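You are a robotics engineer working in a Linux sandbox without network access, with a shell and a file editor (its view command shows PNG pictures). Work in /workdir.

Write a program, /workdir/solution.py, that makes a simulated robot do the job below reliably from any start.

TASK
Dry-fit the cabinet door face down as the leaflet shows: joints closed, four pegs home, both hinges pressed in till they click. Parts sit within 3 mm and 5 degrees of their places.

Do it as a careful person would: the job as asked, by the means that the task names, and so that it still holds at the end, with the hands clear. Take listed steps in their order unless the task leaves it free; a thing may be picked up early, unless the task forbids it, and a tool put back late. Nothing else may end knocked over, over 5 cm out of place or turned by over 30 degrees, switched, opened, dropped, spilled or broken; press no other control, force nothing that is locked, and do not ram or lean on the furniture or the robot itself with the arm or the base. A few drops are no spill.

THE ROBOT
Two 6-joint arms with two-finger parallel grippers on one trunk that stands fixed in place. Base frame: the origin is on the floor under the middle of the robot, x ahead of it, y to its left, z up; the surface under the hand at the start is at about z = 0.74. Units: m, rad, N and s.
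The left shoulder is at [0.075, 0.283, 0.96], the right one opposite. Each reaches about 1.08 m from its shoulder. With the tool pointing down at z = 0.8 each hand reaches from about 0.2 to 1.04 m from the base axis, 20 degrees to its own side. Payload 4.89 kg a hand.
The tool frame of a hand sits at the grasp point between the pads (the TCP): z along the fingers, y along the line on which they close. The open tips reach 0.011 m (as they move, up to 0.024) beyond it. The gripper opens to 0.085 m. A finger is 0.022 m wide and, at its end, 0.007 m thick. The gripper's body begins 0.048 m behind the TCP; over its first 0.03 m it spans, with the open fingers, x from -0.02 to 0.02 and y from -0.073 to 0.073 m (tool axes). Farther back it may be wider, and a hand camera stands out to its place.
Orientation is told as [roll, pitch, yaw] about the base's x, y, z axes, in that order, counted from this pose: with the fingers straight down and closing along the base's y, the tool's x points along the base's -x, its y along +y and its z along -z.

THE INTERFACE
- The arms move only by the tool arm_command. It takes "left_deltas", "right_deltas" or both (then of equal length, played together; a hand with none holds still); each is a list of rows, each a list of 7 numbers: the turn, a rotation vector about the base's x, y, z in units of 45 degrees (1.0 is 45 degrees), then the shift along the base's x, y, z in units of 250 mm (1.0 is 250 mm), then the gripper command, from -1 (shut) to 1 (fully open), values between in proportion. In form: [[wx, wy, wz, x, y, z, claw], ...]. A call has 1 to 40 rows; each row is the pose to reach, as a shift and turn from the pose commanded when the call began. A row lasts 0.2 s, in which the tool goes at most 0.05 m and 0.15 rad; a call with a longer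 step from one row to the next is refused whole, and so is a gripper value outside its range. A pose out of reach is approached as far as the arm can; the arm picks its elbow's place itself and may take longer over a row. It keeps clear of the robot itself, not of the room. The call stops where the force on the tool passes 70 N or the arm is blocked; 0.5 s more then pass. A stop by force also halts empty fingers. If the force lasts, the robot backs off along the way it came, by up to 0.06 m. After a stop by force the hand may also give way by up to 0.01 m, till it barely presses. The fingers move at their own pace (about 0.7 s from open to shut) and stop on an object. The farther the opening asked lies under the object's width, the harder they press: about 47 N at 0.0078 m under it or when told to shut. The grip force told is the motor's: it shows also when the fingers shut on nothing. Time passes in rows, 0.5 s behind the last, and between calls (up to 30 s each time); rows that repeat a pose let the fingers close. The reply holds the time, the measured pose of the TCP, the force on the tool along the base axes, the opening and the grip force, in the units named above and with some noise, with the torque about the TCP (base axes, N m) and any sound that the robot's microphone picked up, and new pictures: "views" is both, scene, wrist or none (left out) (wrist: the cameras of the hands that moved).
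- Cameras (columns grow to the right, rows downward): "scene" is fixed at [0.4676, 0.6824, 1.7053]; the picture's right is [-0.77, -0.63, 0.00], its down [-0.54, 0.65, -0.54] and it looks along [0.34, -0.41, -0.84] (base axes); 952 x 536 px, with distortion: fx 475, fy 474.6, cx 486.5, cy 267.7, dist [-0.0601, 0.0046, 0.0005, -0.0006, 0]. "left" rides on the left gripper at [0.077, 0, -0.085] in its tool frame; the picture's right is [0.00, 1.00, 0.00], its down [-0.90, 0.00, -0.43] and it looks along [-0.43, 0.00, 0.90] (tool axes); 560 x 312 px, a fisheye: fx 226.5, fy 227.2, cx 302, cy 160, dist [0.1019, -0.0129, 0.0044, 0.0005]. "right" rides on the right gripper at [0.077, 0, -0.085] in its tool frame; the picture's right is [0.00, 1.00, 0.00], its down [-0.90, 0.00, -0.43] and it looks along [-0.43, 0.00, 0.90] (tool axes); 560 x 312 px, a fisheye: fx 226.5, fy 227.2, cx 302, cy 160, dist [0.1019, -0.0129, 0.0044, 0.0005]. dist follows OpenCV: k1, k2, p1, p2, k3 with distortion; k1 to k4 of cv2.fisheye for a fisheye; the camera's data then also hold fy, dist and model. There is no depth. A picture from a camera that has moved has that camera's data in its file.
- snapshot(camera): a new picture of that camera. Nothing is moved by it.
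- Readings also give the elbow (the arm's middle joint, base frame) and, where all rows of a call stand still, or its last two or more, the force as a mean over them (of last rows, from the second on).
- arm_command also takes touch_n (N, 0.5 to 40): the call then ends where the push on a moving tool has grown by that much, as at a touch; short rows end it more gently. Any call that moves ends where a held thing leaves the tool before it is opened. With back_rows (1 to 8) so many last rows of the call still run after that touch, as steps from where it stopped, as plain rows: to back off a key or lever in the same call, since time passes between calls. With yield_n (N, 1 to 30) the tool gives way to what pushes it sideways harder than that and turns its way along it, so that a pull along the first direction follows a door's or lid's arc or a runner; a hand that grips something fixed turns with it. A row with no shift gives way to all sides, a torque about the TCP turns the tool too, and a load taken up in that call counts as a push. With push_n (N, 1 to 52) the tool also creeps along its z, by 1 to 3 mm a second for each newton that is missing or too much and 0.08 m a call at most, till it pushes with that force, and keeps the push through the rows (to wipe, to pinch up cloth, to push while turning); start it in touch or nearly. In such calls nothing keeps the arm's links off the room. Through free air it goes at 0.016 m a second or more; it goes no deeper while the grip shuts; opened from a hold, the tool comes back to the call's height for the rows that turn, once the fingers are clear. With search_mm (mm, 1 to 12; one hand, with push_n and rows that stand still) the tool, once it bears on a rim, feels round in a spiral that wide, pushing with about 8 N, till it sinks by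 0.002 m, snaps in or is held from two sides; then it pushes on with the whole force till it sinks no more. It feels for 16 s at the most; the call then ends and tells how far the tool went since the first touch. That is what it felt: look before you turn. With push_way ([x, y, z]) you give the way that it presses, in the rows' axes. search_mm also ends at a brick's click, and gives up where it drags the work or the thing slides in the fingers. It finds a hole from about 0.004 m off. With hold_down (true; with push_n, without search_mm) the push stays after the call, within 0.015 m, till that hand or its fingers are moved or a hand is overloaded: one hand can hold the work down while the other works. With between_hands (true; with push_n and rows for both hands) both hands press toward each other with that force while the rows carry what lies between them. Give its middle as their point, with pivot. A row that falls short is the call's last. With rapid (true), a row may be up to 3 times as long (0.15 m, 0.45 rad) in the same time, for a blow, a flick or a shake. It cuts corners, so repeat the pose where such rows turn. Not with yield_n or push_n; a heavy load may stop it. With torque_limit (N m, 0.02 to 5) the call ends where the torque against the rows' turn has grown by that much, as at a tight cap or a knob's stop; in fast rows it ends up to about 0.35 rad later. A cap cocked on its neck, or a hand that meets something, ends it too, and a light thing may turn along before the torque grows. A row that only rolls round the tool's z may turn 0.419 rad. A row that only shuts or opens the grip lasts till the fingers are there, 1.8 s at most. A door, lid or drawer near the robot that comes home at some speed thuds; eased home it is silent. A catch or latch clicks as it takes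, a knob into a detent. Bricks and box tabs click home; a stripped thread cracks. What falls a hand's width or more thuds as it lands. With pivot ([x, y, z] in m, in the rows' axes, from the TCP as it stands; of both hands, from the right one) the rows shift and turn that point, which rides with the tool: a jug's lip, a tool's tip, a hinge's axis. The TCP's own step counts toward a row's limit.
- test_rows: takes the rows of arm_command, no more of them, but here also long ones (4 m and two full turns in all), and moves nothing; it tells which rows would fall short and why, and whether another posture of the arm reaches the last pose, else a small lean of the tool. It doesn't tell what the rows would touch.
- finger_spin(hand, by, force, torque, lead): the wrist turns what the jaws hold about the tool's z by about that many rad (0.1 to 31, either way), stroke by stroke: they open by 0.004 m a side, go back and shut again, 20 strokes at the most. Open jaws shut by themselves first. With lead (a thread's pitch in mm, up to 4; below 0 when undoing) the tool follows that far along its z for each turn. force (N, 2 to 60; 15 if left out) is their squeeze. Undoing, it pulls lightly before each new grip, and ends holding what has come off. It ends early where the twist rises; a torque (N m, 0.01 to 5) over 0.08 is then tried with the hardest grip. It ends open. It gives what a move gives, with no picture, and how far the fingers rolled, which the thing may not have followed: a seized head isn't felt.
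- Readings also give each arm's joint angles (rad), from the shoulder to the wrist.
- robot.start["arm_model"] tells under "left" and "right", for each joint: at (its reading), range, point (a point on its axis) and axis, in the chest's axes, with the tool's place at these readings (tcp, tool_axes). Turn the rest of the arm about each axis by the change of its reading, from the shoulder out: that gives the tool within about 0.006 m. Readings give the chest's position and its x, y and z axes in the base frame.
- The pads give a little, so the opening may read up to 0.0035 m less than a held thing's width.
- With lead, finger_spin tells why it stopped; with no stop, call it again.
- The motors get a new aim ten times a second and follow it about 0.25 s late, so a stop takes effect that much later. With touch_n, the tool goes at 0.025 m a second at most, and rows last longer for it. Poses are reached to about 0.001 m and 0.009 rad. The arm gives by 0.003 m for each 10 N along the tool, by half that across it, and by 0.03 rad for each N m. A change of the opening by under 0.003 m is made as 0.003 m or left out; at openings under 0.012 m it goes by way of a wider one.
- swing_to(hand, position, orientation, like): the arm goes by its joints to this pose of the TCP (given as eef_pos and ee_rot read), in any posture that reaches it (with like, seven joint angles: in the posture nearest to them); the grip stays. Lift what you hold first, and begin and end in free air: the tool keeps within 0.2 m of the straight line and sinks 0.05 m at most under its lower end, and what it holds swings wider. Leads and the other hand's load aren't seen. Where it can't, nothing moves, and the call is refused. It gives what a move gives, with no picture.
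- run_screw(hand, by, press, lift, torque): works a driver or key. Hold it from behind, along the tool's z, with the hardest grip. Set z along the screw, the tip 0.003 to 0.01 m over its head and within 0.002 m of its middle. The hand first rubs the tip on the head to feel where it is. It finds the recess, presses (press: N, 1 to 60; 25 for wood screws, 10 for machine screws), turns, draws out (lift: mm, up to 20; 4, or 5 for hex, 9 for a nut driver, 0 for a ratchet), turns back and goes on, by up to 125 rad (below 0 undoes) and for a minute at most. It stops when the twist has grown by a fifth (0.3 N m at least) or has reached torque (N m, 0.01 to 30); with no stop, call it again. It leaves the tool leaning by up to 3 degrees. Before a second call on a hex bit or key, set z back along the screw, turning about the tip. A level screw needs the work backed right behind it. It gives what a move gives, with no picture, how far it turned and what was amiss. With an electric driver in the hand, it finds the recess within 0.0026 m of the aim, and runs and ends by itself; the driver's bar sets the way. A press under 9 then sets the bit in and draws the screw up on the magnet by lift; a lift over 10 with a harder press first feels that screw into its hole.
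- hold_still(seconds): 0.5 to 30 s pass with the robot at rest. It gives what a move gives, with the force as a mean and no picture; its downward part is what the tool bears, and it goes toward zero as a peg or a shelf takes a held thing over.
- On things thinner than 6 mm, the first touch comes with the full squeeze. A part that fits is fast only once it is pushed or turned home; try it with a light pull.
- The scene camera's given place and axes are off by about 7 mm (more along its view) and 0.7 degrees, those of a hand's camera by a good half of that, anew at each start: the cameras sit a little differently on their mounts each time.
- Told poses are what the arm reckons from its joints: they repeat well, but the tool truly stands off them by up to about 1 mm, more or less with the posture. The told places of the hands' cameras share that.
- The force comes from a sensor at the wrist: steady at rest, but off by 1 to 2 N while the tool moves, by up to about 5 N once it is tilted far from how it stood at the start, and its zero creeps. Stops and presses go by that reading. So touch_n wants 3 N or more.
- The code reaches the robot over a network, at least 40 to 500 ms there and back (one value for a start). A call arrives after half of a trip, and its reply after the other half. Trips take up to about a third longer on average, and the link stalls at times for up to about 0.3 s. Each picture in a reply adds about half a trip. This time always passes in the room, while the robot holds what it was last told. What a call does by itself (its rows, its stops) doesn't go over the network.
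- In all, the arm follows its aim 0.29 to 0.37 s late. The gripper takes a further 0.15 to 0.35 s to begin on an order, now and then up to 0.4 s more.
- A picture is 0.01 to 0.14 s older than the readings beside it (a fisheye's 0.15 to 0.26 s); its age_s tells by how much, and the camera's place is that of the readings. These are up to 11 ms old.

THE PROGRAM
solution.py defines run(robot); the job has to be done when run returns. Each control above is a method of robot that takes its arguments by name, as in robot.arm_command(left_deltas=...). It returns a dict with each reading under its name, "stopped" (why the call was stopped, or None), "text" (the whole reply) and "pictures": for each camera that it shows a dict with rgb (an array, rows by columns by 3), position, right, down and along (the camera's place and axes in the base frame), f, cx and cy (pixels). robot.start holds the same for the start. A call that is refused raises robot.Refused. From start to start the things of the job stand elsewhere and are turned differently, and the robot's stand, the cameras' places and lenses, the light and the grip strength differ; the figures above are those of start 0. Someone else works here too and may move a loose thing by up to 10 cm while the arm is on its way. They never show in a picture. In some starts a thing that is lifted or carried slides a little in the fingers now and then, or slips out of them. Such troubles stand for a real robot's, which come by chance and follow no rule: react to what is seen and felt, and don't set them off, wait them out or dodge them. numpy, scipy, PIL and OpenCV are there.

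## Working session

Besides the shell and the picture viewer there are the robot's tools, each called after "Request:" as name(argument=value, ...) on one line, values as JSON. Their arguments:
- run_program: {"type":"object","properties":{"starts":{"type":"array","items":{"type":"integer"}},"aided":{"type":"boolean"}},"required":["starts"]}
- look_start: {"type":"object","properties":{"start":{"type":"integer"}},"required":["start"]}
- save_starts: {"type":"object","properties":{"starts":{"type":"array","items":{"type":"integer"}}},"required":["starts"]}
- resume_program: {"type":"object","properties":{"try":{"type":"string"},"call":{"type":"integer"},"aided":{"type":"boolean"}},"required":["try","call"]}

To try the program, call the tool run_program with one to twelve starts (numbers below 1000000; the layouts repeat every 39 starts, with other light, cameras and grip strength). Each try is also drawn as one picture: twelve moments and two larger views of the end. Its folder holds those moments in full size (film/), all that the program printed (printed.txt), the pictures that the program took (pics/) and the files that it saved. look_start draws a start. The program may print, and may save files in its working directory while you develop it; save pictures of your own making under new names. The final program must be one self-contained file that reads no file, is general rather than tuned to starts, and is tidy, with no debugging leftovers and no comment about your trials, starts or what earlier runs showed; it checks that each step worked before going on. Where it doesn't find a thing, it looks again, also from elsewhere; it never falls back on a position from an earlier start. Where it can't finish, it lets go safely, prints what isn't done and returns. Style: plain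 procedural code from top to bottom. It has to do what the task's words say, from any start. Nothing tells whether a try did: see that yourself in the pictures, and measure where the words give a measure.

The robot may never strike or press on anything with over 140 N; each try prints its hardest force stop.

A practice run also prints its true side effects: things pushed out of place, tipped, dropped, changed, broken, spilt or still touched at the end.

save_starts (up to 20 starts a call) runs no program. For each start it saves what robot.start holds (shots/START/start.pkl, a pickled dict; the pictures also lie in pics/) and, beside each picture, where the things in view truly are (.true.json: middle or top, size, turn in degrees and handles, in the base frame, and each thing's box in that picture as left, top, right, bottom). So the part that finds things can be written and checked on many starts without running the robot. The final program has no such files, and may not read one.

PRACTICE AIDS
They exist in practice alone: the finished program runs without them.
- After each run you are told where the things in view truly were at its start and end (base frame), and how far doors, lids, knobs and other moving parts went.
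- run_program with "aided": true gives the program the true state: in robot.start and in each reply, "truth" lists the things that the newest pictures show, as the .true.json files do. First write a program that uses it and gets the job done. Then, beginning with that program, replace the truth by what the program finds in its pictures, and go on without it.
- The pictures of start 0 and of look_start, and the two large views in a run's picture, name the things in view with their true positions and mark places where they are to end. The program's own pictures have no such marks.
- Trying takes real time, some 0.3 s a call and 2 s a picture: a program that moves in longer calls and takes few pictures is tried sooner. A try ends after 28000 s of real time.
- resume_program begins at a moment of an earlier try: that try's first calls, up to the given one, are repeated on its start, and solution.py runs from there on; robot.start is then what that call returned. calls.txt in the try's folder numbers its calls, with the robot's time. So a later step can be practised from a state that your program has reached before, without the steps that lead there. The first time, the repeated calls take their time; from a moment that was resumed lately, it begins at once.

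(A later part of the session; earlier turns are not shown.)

View /tmp/a.png

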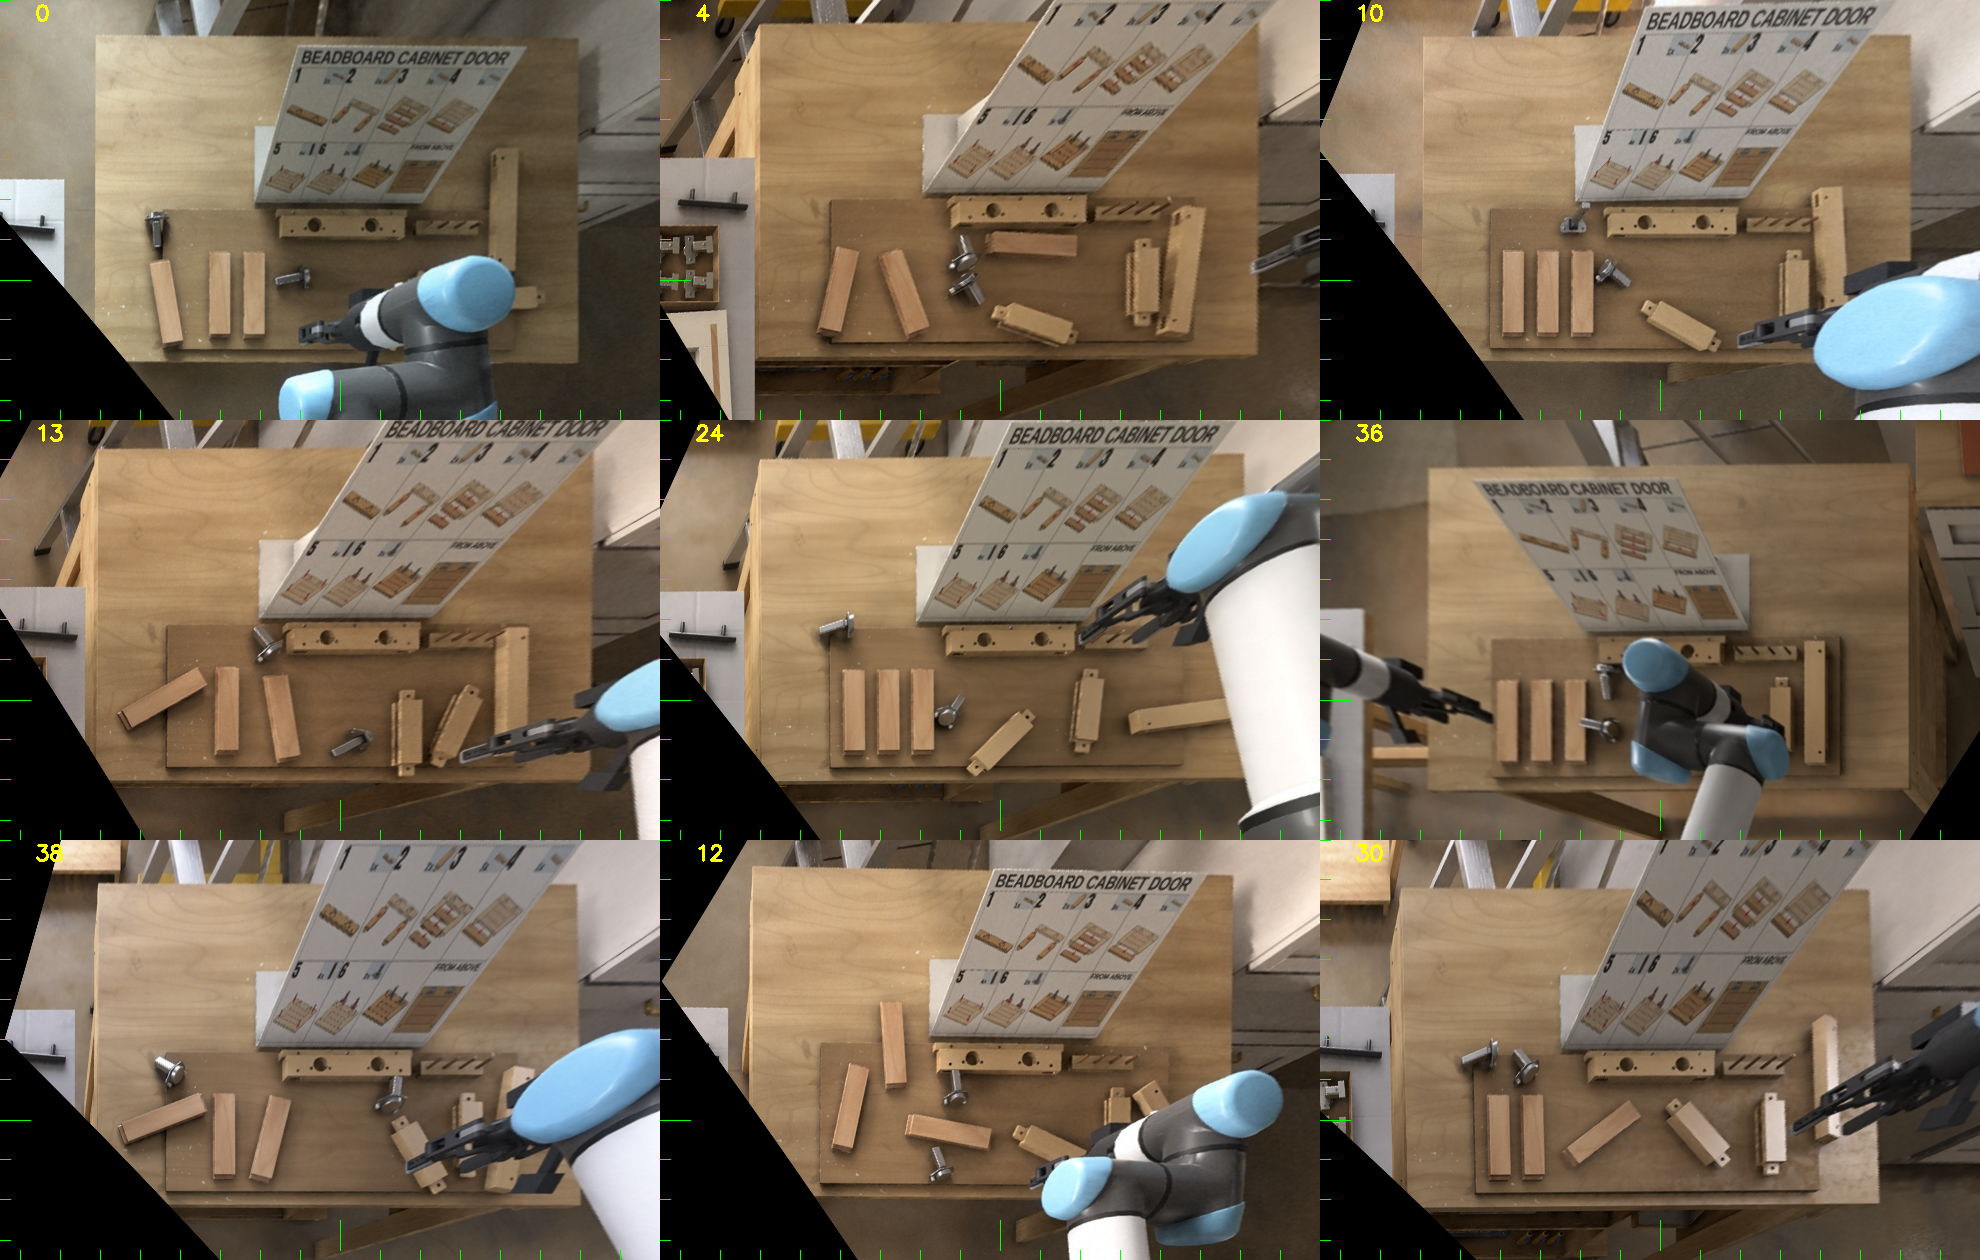

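```bash
cd /workdir; ls; ls dev runs; cat dev/explib.py; cat dev/vis0.py
```

```text
dev
pics
runs
shots
solution.py
start0
dev:
explib.py
geo1.py
geo2.py
geo3.py
mont.py
plot_layouts.py
vis0.py

runs:
003_start2
004_start2
005_start2
006_start2
import numpy as np, cv2, pickle, time
from scipy.spatial.transform import Rotation as Rot
R0=np.diag([-1.,1.,-1.])
S={}
def rot(yaw=0,pitch=0,roll=0):
    return Rot.from_euler('xyz',[roll,pitch,yaw],degrees=True).as_matrix()@R0
def take(r):
    S['last']=r
    for h in('left','right'):
        if h+'_eef_pos' in r:
            S[h+'p']=np.array(r[h+'_eef_pos']);S[h+'R']=Rot.from_euler('xyz',r[h+'_ee_rot']).as_matrix()@R0
    return r
def init(robot):
    S['robot']=robot;take(robot.start);S['leftg']=S['rightg']=1.;S['n']=0
def go(h,p=None,R=None,w=None,step=.045,hold=0,**k):
    p0,Ra=S[h+'p'],S[h+'R']
    p=p0 if p is None else np.array(p,float);R=Ra if R is None else R
    if w is not None:S[h+'g']=float(np.clip(w/.085*2-1,-1,1))
    rv=Rot.from_matrix(R@Ra.T).as_rotvec();d=p-p0
    n=int(max(1,np.ceil(np.linalg.norm(d)/step),np.ceil(np.linalg.norm(rv)/.14)))
    rows=[list(rv*t/(np.pi/4))+list(d*t/.25)+[S[h+'g']] for t in [(i+1)/n for i in range(n)]+[1]*hold]
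    return take(S['robot'].arm_command(**{h+'_deltas':rows},**k))
def snap(c,name):
    r=S['robot'].snapshot(camera=c)
    p=r['pictures'][c]
    pickle.dump(dict(pic=p,truth=r.get('truth'),rd={k:v for k,v in S['last'].items() if k not in('pictures','arm_model')}),open(name+'.pkl','wb'))
    return p
def show(tag,h):
    r=S['last'];print(tag,r['clock'],(r['stopped'] or '')[:22],r[h+'_eef_pos'],r[h+'_ee_rot'],'F',r[h+'_contact_force'],'T',r[h+'_torque'],'w',r[h+'_width'],r[h+'_finger_force'])
def camto(h,target,dist,R):
    along=R@np.array([-.43,0,.9]);along/=np.linalg.norm(along)
    c=np.array(target)-along*dist
    return go(h,c-R@np.array([.077,0,-.085]),R,hold=2)
def tip(w): return .011+np.sqrt(.0575**2-(w/2-.0055)**2)-.044
def rel(h,d,n=1,hold=0,w=None,rv=(0,0,0),**k):
    if w is not None:S[h+'g']=float(np.clip(w/.085*2-1,-1,1))
    d=np.array(d,float);rv=np.array(rv,float)
    rows=[list(rv*t/(np.pi/4))+list(d*t/.25)+[S[h+'g']] for t in [(i+1)/n for i in range(n)]+[1]*hold]
    return take(S['robot'].arm_command(**{h+'_deltas':rows},**k))
def grip(h,w): return rel(h,[0,0,0],1,4,w)
def fine(h,p,R):
    go(h,p,R,hold=1);go(h,p,R,hold=1)
def pick(h,p,R,w,name=None):
    p=np.array(p)
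    go(h,p+[0,0,.07],R,w);fine(h,p+[0,0,.03],R);go(h,p,R,step=.01);show('down',h);grip(h,0);show('grip',h)
    rel(h,[0,0,.06],3);show('up',h)
def creep(h,d,n,tag,lim=40):
    for i in range(n):
        r=rel(h,d,1,2);show(tag,h)
        if r.get('sounds') or 'sound' in r['text'] or 'click' in r['text']: print([l for l in r['text'].split('\n') if 'sound' in l or 'click' in l])
        if np.linalg.norm(r[h+'_contact_force'])>lim or r['stopped']: break
import numpy as np, cv2, pickle
from scipy.spatial.transform import Rotation as Rot
from scipy.optimize import least_squares
np.set_printoptions(precision=4,suppress=True,linewidth=200)
R0=np.diag([-1.,1,-1])
MP=np.array([.0768,0,-.0848]);MR=Rot.from_rotvec([-.3486,-.3492,1.5428]).as_matrix()
def load(f,h,src='cam'):
    d=pickle.load(open(f,'rb'));p=d['pic'];rd=d['rd']
    C=Rot.from_matrix(np.array([p['right'],p['down'],p['along']]).T).as_matrix()
    c=np.array(p['position'])
    if src=='tcp': c=np.array(rd[h+'_eef_pos'])+C@MR.T@MP
    return dict(name=f,h=h,img=cv2.GaussianBlur(p['rgb'].astype(np.float32),(0,0),.6),rgb=p['rgb'],C=C,c=c,K=(p['f'],p['fy'],p['cx'],p['cy']),D=np.array(p['dist']))
def cam(v,m): return v['c']+v['C']@m[:3], v['C']@Rot.from_rotvec(m[3:6]).as_matrix()
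def pix(v,X):
    r=np.hypot(X[...,0],X[...,1])+1e-12;t=np.arctan2(r,X[...,2]);t2=t*t;k=v['D']
    td=t*(1+t2*(k[0]+t2*(k[1]+t2*(k[2]+t2*k[3]))))
    return np.stack([v['K'][0]*td*X[...,0]/r+v['K'][2],v['K'][1]*td*X[...,1]/r+v['K'][3]],-1)
def ray(v,u):
    x=(u[...,0]-v['K'][2])/v['K'][0];y=(u[...,1]-v['K'][3])/v['K'][1];td=np.hypot(x,y)+1e-12
    T=np.linspace(0,1.6,800);k=v['D'];t2=T*T
    t=np.interp(td,T*(1+t2*(k[0]+t2*(k[1]+t2*(k[2]+t2*k[3])))),T)
    return np.stack([np.sin(t)*x/td,np.sin(t)*y/td,np.cos(t)],-1)
def proj(v,m,P):
    c,C=cam(v,m);return pix(v,(P-c)@C)
def fmask():
    m=np.ones((312,560),np.uint8)
    cv2.fillPoly(m,[np.array([(196,194),(220,194),(226,225),(202,285),(210,312),(70,312),(105,252),(160,240),(180,212)])],0)
    cv2.fillPoly(m,[np.array([(368,195),(393,195),(410,212),(430,243),(478,252),(512,312),(375,312),(385,285),(363,225)])],0)
    m[298:]=0
    yy,xx=np.mgrid[:312,:560];m[np.hypot(xx-302,yy-160)>277]=0;m[:3]=0;m[:,-3:]=0
    return m
FM=fmask()
X,Y,Z=np.eye(3)
def line(a,b,n1,n2,n=None):
    a,b=np.array(a,float),np.array(b,float);n=n or 12
    t=(np.arange(n)+1)/(n+1);T=(b-a)/np.linalg.norm(b-a)
    return np.hstack([a+t[:,None]*(b-a),np.tile(np.r_[T,n1,n2],(n,1))])
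def circ(c,r,n=24,N=Z):
    a=np.arange(n)*2*np.pi/n
    return np.hstack([np.array(c)+r*np.c_[np.cos(a),np.sin(a),0*a],np.c_[-np.sin(a),np.cos(a),0*a],np.tile(np.r_[N,N],(n,1))])
def rect(x0,x1,y0,y1,z,nx=30,ny=10):
    return np.vstack([line([x0,y0,z],[x1,y0,z],Z,Z,nx),line([x0,y1,z],[x1,y1,z],Z,Z,nx),line([x0,y0,z],[x0,y1,z],Z,Z,ny),line([x1,y0,z],[x1,y1,z],Z,Z,ny)])
def measure(v,m,E,R,extra=None):
    c,C=cam(v,m);P=E[:,:3];d=c-P;d/=np.linalg.norm(d,axis=1)[:,None]
    ok=((E[:,6:9]*d).sum(1)>.15)&((E[:,9:12]*d).sum(1)>.15)
    u=proj(v,m,P);t=proj(v,m,P+1e-4*E[:,3:6])-u;t/=np.linalg.norm(t,axis=1)[:,None];n=np.c_[-t[:,1],t[:,0]]
    ui=np.round(u).astype(int);ok&=(ui[:,0]>=0)&(ui[:,0]<560)&(ui[:,1]>=0)&(ui[:,1]<312)
    ok[ok]&=FM[ui[ok,1],ui[ok,0]]>0
    if extra is not None: ok&=extra(P,c)
    i=np.flatnonzero(ok)
    if not len(i): return i,np.zeros((0,3)),np.zeros(0),np.zeros((0,2))
    u,t,n=u[i],t[i],n[i];s=np.arange(-R-1,R+1.01,.25)
    pr=0
    for k in(-1,0,1):
        q=(u[:,None]+k*t[:,None]+s[None,:,None]*n[:,None]).astype(np.float32)
        pr=pr+cv2.remap(v['img'],q[...,0],q[...,1],cv2.INTER_CUBIC)/3
    g=np.linalg.norm(pr[:,4:]-pr[:,:-4],axis=2);s=s[2:-2]
    pk=(g[:,1:-1]>=g[:,2:])&(g[:,1:-1]>g[:,:-2]);sc=pk*g[:,1:-1]*np.exp(-.5*(s[1:-1]/(R*.6))**2)
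    j=sc.argmax(1)+1;a=np.arange(len(i));g0,g1,g2=g[a,j-1],g[a,j],g[a,j+1]
    o=s[j]+.25*np.clip(.5*(g0-g2)/(g0-2*g1+g2-1e-9),-1,1)
    q=u+o[:,None]*n;M=np.cross(ray(v,q-t),ray(v,q+t));M/=np.linalg.norm(M,axis=1)[:,None]
    w=np.clip(g1/12,0,1)*(sc.max(1)>2)
    return i,M,w,q
def place(E,p):
    R=Rot.from_euler('zyx',[0,0,0]).as_matrix() if len(p)<4 else Rot.from_euler('xyz',[p[5],p[4],p[3]]).as_matrix()
    return np.hstack([E[:,:3]@R.T+p[:3],E[:,3:6]@R.T,E[:,6:9]@R.T,E[:,9:12]@R.T])
def draw(v,m,E,sc=3,q=None):
    im=cv2.resize(v['rgb'][:,:,::-1],None,fx=sc,fy=sc,interpolation=cv2.INTER_CUBIC)
    c,C=cam(v,m);d=c-E[:,:3];ok=((E[:,6:9]*d).sum(1)>0)&((E[:,9:12]*d).sum(1)>0)
    for u in proj(v,m,E[ok,:3]): cv2.circle(im,tuple(np.round((u+.5)*sc-.5).astype(int)),1,(0,255,0),-1)
    return im
def solve(par,free,build,views,radii,extra=None):
    par={k:np.array(x,float) for k,x in par.items()}
    def unpack(x):
        p={k:a.copy() for k,a in par.items()};o=0
        for k,idx in free.items(): p[k][idx]=x[o:o+len(idx)];o+=len(idx)
        return p
    for R in radii:
        E=build(par);ms=[measure(v,par[v['h']],E,R,extra) for v in views]
        def res(x):
            p=unpack(x);E=build(p);out=[]
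            for v,(i,M,w,q) in zip(views,ms):
                c,C=cam(v,p[v['h']]);Xc=(E[i,:3]-c)@C
                out.append(w*226*(M*Xc).sum(1)/np.linalg.norm(Xc,axis=1))
            return np.concatenate(out)
        x0=np.concatenate([par[k][idx] for k,idx in free.items()])
        r=least_squares(res,x0,loss='cauchy',f_scale=max(.3,R/5),x_scale=1e-3,max_nfev=15);par=unpack(r.x)
    print('n',len(r.fun),'med',np.median(abs(r.fun[r.fun!=0])))
    return par
```

```bash
cd /workdir; cat solution.py; cat shots/0/pics/000_scene.true.json | head -150; cat dev/mont.py
```

```text
import numpy as np, cv2, pickle, time
from scipy.spatial.transform import Rotation as Rot
R0=np.diag([-1.,1.,-1.])
S={}
def rot(yaw=0,pitch=0,roll=0):
    return Rot.from_euler('xyz',[roll,pitch,yaw],degrees=True).as_matrix()@R0
def take(r):
    S['last']=r
    for h in('left','right'):
        if h+'_eef_pos' in r:
            S[h+'p']=np.array(r[h+'_eef_pos']);S[h+'R']=Rot.from_euler('xyz',r[h+'_ee_rot']).as_matrix()@R0
    return r
def init(robot):
    S['robot']=robot;take(robot.start);S['leftg']=S['rightg']=1.;S['n']=0
def go(h,p=None,R=None,w=None,step=.045,hold=0,**k):
    p0,Ra=S[h+'p'],S[h+'R']
    p=p0 if p is None else np.array(p,float);R=Ra if R is None else R
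    if w is not None:S[h+'g']=float(np.clip(w/.085*2-1,-1,1))
    rv=Rot.from_matrix(R@Ra.T).as_rotvec();d=p-p0
    n=int(max(1,np.ceil(np.linalg.norm(d)/step),np.ceil(np.linalg.norm(rv)/.14)))
    rows=[list(rv*t/(np.pi/4))+list(d*t/.25)+[S[h+'g']] for t in [(i+1)/n for i in range(n)]+[1]*hold]
    return take(S['robot'].arm_command(**{h+'_deltas':rows},**k))
def snap(c,name):
    r=S['robot'].snapshot(camera=c)
    p=r['pictures'][c]
    pickle.dump(dict(pic=p,truth=r.get('truth'),rd={k:v for k,v in S['last'].items() if k not in('pictures','arm_model')}),open(name+'.pkl','wb'))
    return p
def show(tag,h):
    r=S['last'];print(tag,r['clock'],(r['stopped'] or '')[:22],r[h+'_eef_pos'],r[h+'_ee_rot'],'F',r[h+'_contact_force'],'T',r[h+'_torque'],'w',r[h+'_width'],r[h+'_finger_force'])
def camto(h,target,dist,R):
    along=R@np.array([-.43,0,.9]);along/=np.linalg.norm(along)
    c=np.array(target)-along*dist
    return go(h,c-R@np.array([.077,0,-.085]),R,hold=2)
def tip(w): return .011+np.sqrt(.0575**2-(w/2-.0055)**2)-.044
def rel(h,d,n=1,hold=0,w=None,rv=(0,0,0),**k):
    if w is not None:S[h+'g']=float(np.clip(w/.085*2-1,-1,1))
    d=np.array(d,float);rv=np.array(rv,float)
    rows=[list(rv*t/(np.pi/4))+list(d*t/.25)+[S[h+'g']] for t in [(i+1)/n for i in range(n)]+[1]*hold]
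    return take(S['robot'].arm_command(**{h+'_deltas':rows},**k))
def grip(h,w): return rel(h,[0,0,0],1,4,w)
def fine(h,p,R):
    go(h,p,R,hold=1);go(h,p,R,hold=1)
def pick(h,p,R,w,name=None):
    p=np.array(p)
    go(h,p+[0,0,.07],R,w);fine(h,p+[0,0,.03],R);go(h,p,R,step=.01);show('down',h);grip(h,0);show('grip',h)
    rel(h,[0,0,.06],3);show('up',h)
def creep(h,d,n,tag,lim=40):
    for i in range(n):
        r=rel(h,d,1,2);show(tag,h)
        if r.get('sounds') or 'sound' in r['text'] or 'click' in r['text']: print([l for l in r['text'].split('\n') if 'sound' in l or 'click' in l])
        if np.linalg.norm(r[h+'_contact_force'])>lim or r['stopped']: break
def zt(R): return R[:,2]
def run(robot):
    init(robot);S['leftg']=-1
    y0=.13;L='left';Rr='right';zb=.749
    for i in range(22):
        r=rel(L,[0,0,-.0015],1,2);show('hinge',L)
        ex=[l for l in r['text'].split('\n') if not l.startswith(('left','right','chest','clock'))]
        if ex: print(ex,[k for k in r if not k.startswith(('left','right','chest'))])
        if r['left_contact_force'][2]>58 or r['stopped']:break
    snap(L,'in6')
    while S['last']['left_contact_force'][2]>4: rel(L,[0,0,.004],1,1)
    creep(L,[0,0,.002],3,'pull',4)
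    rel(L,[0,0,-.006],2)
    grip(L,.05);rel(L,[-.02,0,.07],3,hold=2);snap(L,'in7')
    go(L,[.6,.45,1.05],rot(0))
    R=rot(0,-20);top=np.array([.9,-.11,.789]);p=top-[0,0,.016]-zt(R)*.018
    go(Rr,p+[0,0,.08],R,.03);fine(Rr,p+[0,0,.04],R);go(Rr,p,R,step=.005,touch_n=5);show('down',Rr);grip(Rr,0);show('grip',Rr)
    inh=S['rightR'].T@(top-[0,0,.04]-S['rightp'])
    rel(Rr,[0,0,.06],3)
    p=np.array([.887,y0-.125,.768])-R@inh
    go(Rr,p+[0,0,.04],R);fine(Rr,p+[0,0,.004],R)
    creep(Rr,[0,0,-.004],18,'peg',55)
    snap(Rr,'peg_in');grip(Rr,.03);rel(Rr,[-.01,0,.06],3,hold=2);snap(Rr,'peg_done')
{"time_s": 0.0, "things": [{"name": "plain stile", "centre": [0.942, -0.221, 0.758], "size": [0.3, 0.05, 0.019], "yaw": 178.0, "tilt": 0, "foot_top_z": [0.749, 0.768], "box": [512, 122, 609, 178]}, {"name": "grooved rail", "centre": [0.696, 0.017, 0.758], "size": [0.05, 0.208, 0.019], "yaw": 64.0, "tilt": 0, "foot_top_z": [0.749, 0.768], "box": [560, 220, 614, 284]}, {"name": "grooved rail", "centre": [0.724, -0.22, 0.758], "size": [0.05, 0.208, 0.019], "yaw": 4.0, "tilt": 0, "foot_top_z": [0.749, 0.768], "box": [622, 163, 647, 189]}, {"name": "beadboard plank", "centre": [0.735, 0.395, 0.755], "size": [0.214, 0.05, 0.012], "yaw": 0.0, "tilt": 0, "foot_top_z": [0.749, 0.761], "box": [429, 317, 520, 394]}, {"name": "beadboard plank", "centre": [0.735, 0.48, 0.755], "size": [0.214, 0.05, 0.012], "yaw": 0.0, "tilt": 0, "foot_top_z": [0.749, 0.761], "box": [402, 344, 495, 425]}, {"name": "beadboard plank", "centre": [0.714, 0.612, 0.755], "size": [0.214, 0.05, 0.012], "yaw": -170.0, "tilt": 0, "foot_top_z": [0.749, 0.761], "box": [358, 401, 464, 481]}, {"name": "walnut peg", "centre": [0.9, -0.02, 0.769], "size": [0.008, 0.008, 0.04], "yaw": -90.0, "tilt": 0, "foot_top_z": [0.749, 0.789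], "box": [527, 192, 530, 201]}, {"name": "walnut peg", "centre": [0.9, -0.06, 0.769], "size": [0.008, 0.008, 0.04], "yaw": -90.0, "tilt": 0, "foot_top_z": [0.749, 0.789], "box": [535, 183, 540, 192]}, {"name": "walnut peg", "centre": [0.9, -0.1, 0.769], "size": [0.008, 0.008, 0.04], "yaw": -90.0, "tilt": 0, "foot_top_z": [0.749, 0.789], "box": [544, 174, 549, 183]}, {"name": "walnut peg", "centre": [0.9, -0.14, 0.769], "size": [0.008, 0.008, 0.04], "yaw": -90.0, "tilt": 0, "foot_top_z": [0.749, 0.789], "box": [553, 166, 558, 175]}, {"name": "cup hinge", "centre": [0.894, 0.635, 0.756], "size": [0.062, 0.037, 0.078], "yaw": -89.0, "tilt": 107, "foot_top_z": [0.72, 0.791], "box": [319, 369, 356, 406]}, {"name": "cup hinge", "centre": [0.772, 0.303, 0.761], "size": [0.062, 0.037, 0.078], "yaw": -171.0, "tilt": 104, "foot_top_z": [0.733, 0.788], "box": [476, 294, 506, 329]}, {"name": "door parts board", "centre": [0.775, 0.18, 0.751], "size": [0.88, 0.35, 0.023], "yaw": -90.0, "tilt": 0, "foot_top_z": [0.74, 0.763], "box": [329, 158, 671, 482]}]}import sys,pickle,cv2,numpy as np
out,sc,nc=sys.argv[1],float(sys.argv[2]),int(sys.argv[3])
ims=[]
for f in sys.argv[4:]:
    im=pickle.load(open(f,'rb'))['pic']['rgb'][:,:,::-1] if f.endswith('pkl') else cv2.imread(f)
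    im=cv2.resize(im,None,fx=sc,fy=sc,interpolation=cv2.INTER_CUBIC)
    cv2.putText(im,f.split('/')[-1],(5,15),0,.5,(0,255,255))
    ims.append(im)
H=max(i.shape[0] for i in ims);W=max(i.shape[1] for i in ims)
ims=[np.pad(i,((0,H-i.shape[0]),(0,W-i.shape[1]),(0,0))) for i in ims]
while len(ims)%nc: ims.append(ims[0]*0)
cv2.imwrite(out,np.vstack([np.hstack(ims[i:i+nc]) for i in range(0,len(ims),nc)]))
```

View /workdir/start0/pics/000_scene.png

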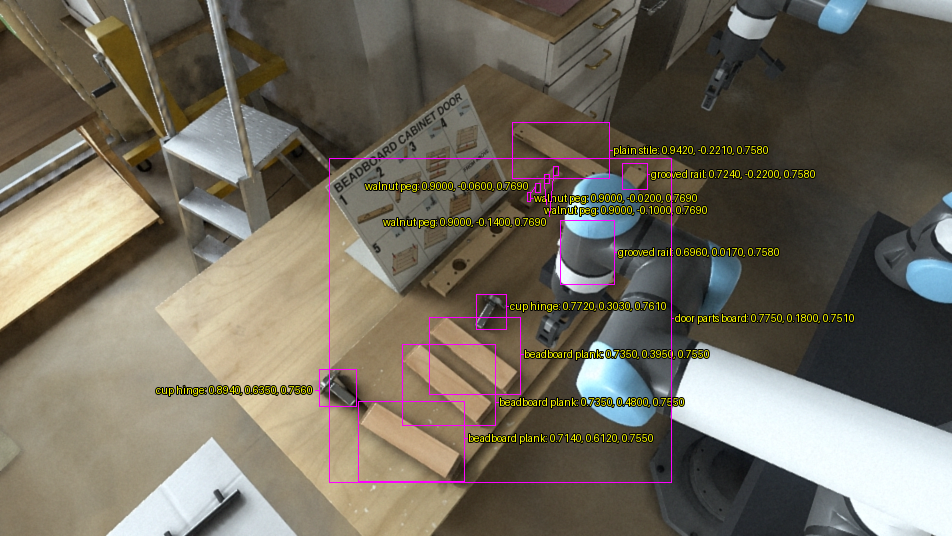

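```bash
cd /workdir; cat dev/plot_layouts.py; ls pics; ls /tmp/*.png 2>/dev/null; ls runs/003_start2 | head -80
```

```text
import json,cv2,numpy as np
tiles=[]
for s in range(39):
    seen={}
    for c in ['scene','left','right']:
        d=json.load(open(f'shots/{s}/pics/000_{c}.true.json'))
        for t in d['things']:
            seen[(t['name'],tuple(t['centre']))]=t
    b=[t for t in seen.values() if t['name']=='door parts board'][0]['centre']
    im=np.full((280,500,3),255,np.uint8)
    def P(x,y): return (int(250-(y-b[1])*400),int(150-(x-b[0])*400))
    def rect(c,sz,yaw,col):
        a=np.radians(yaw);u=np.array([np.cos(a),np.sin(a)]);v=np.array([-u[1],u[0]])
        pts=[P(*(np.array(c[:2])+i*u*sz[0]/2+j*v*sz[1]/2)) for i,j in((1,1),(1,-1),(-1,-1),(-1,1))]
        cv2.polylines(im,[np.array(pts)],True,col,1)
    rect([b[0]+.125,b[1]],[.3,.05],90,(0,0,0))
    rect([b[0]+.29,b[1]],[.42,.193],90,(150,150,150))
    for t in seen.values():
        n=t['name']
        if 'leaflet' in n: continue
        col={'plain stile':(255,0,0),'grooved rail':(0,150,0),'beadboard plank':(0,0,255),'cup hinge':(255,0,255)}.get(n,(0,0,0))
        sz=t['size']
        if n=='cup hinge': sz=[.062,.078]
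        rect(t['centre'],sz,t['yaw'],col)
        a=np.radians(t['yaw'])
        if 'peg' not in n and 'door' not in n:
            cv2.line(im,P(*t['centre'][:2]),P(t['centre'][0]+.04*np.cos(a),t['centre'][1]+.04*np.sin(a)),col,1)
            if t['tilt']: cv2.putText(im,str(t['tilt']),P(*t['centre'][:2]),0,.4,(0,0,0))
    cv2.putText(im,f'{s} {b[0]} {b[1]}',(5,15),0,.5,(0,0,0))
    tiles.append(im)
tiles.append(tiles[0]*0)
for k in range(2):
    T=tiles[k*20:k*20+20]
    cv2.imwrite(f'/tmp/lay{k}.png',np.vstack([np.hstack(T[i:i+4]) for i in range(0,20,4)]))
/tmp/a.png
/tmp/b.png
/tmp/c.png
/tmp/lay0.png
/tmp/lay1.png
/tmp/m0.png
/tmp/m12.png
/tmp/m18.png
/tmp/m24.png
/tmp/m30.png
/tmp/m6.png
calls.txt
film
film.png
hinge0.pkl
hinge1.pkl
hinge2.pkl
hinge3.pkl
hinge4.pkl
hinge5.pkl
leaf0.pkl
leaf1.pkl
leaf2.pkl
leaf3.pkl
leaf4.pkl
leaf5.pkl
peg0.pkl
pics
plank0.pkl
plank1.pkl
plank2.pkl
printed.txt
ps0.pkl
ps1.pkl
rail0.pkl
rail1.pkl
rail2.pkl
rail3.pkl
scene.pkl
solution.py
stile0.pkl
stile1.pkl
stile2.pkl
stileb0.pkl
stileb1.pkl
```

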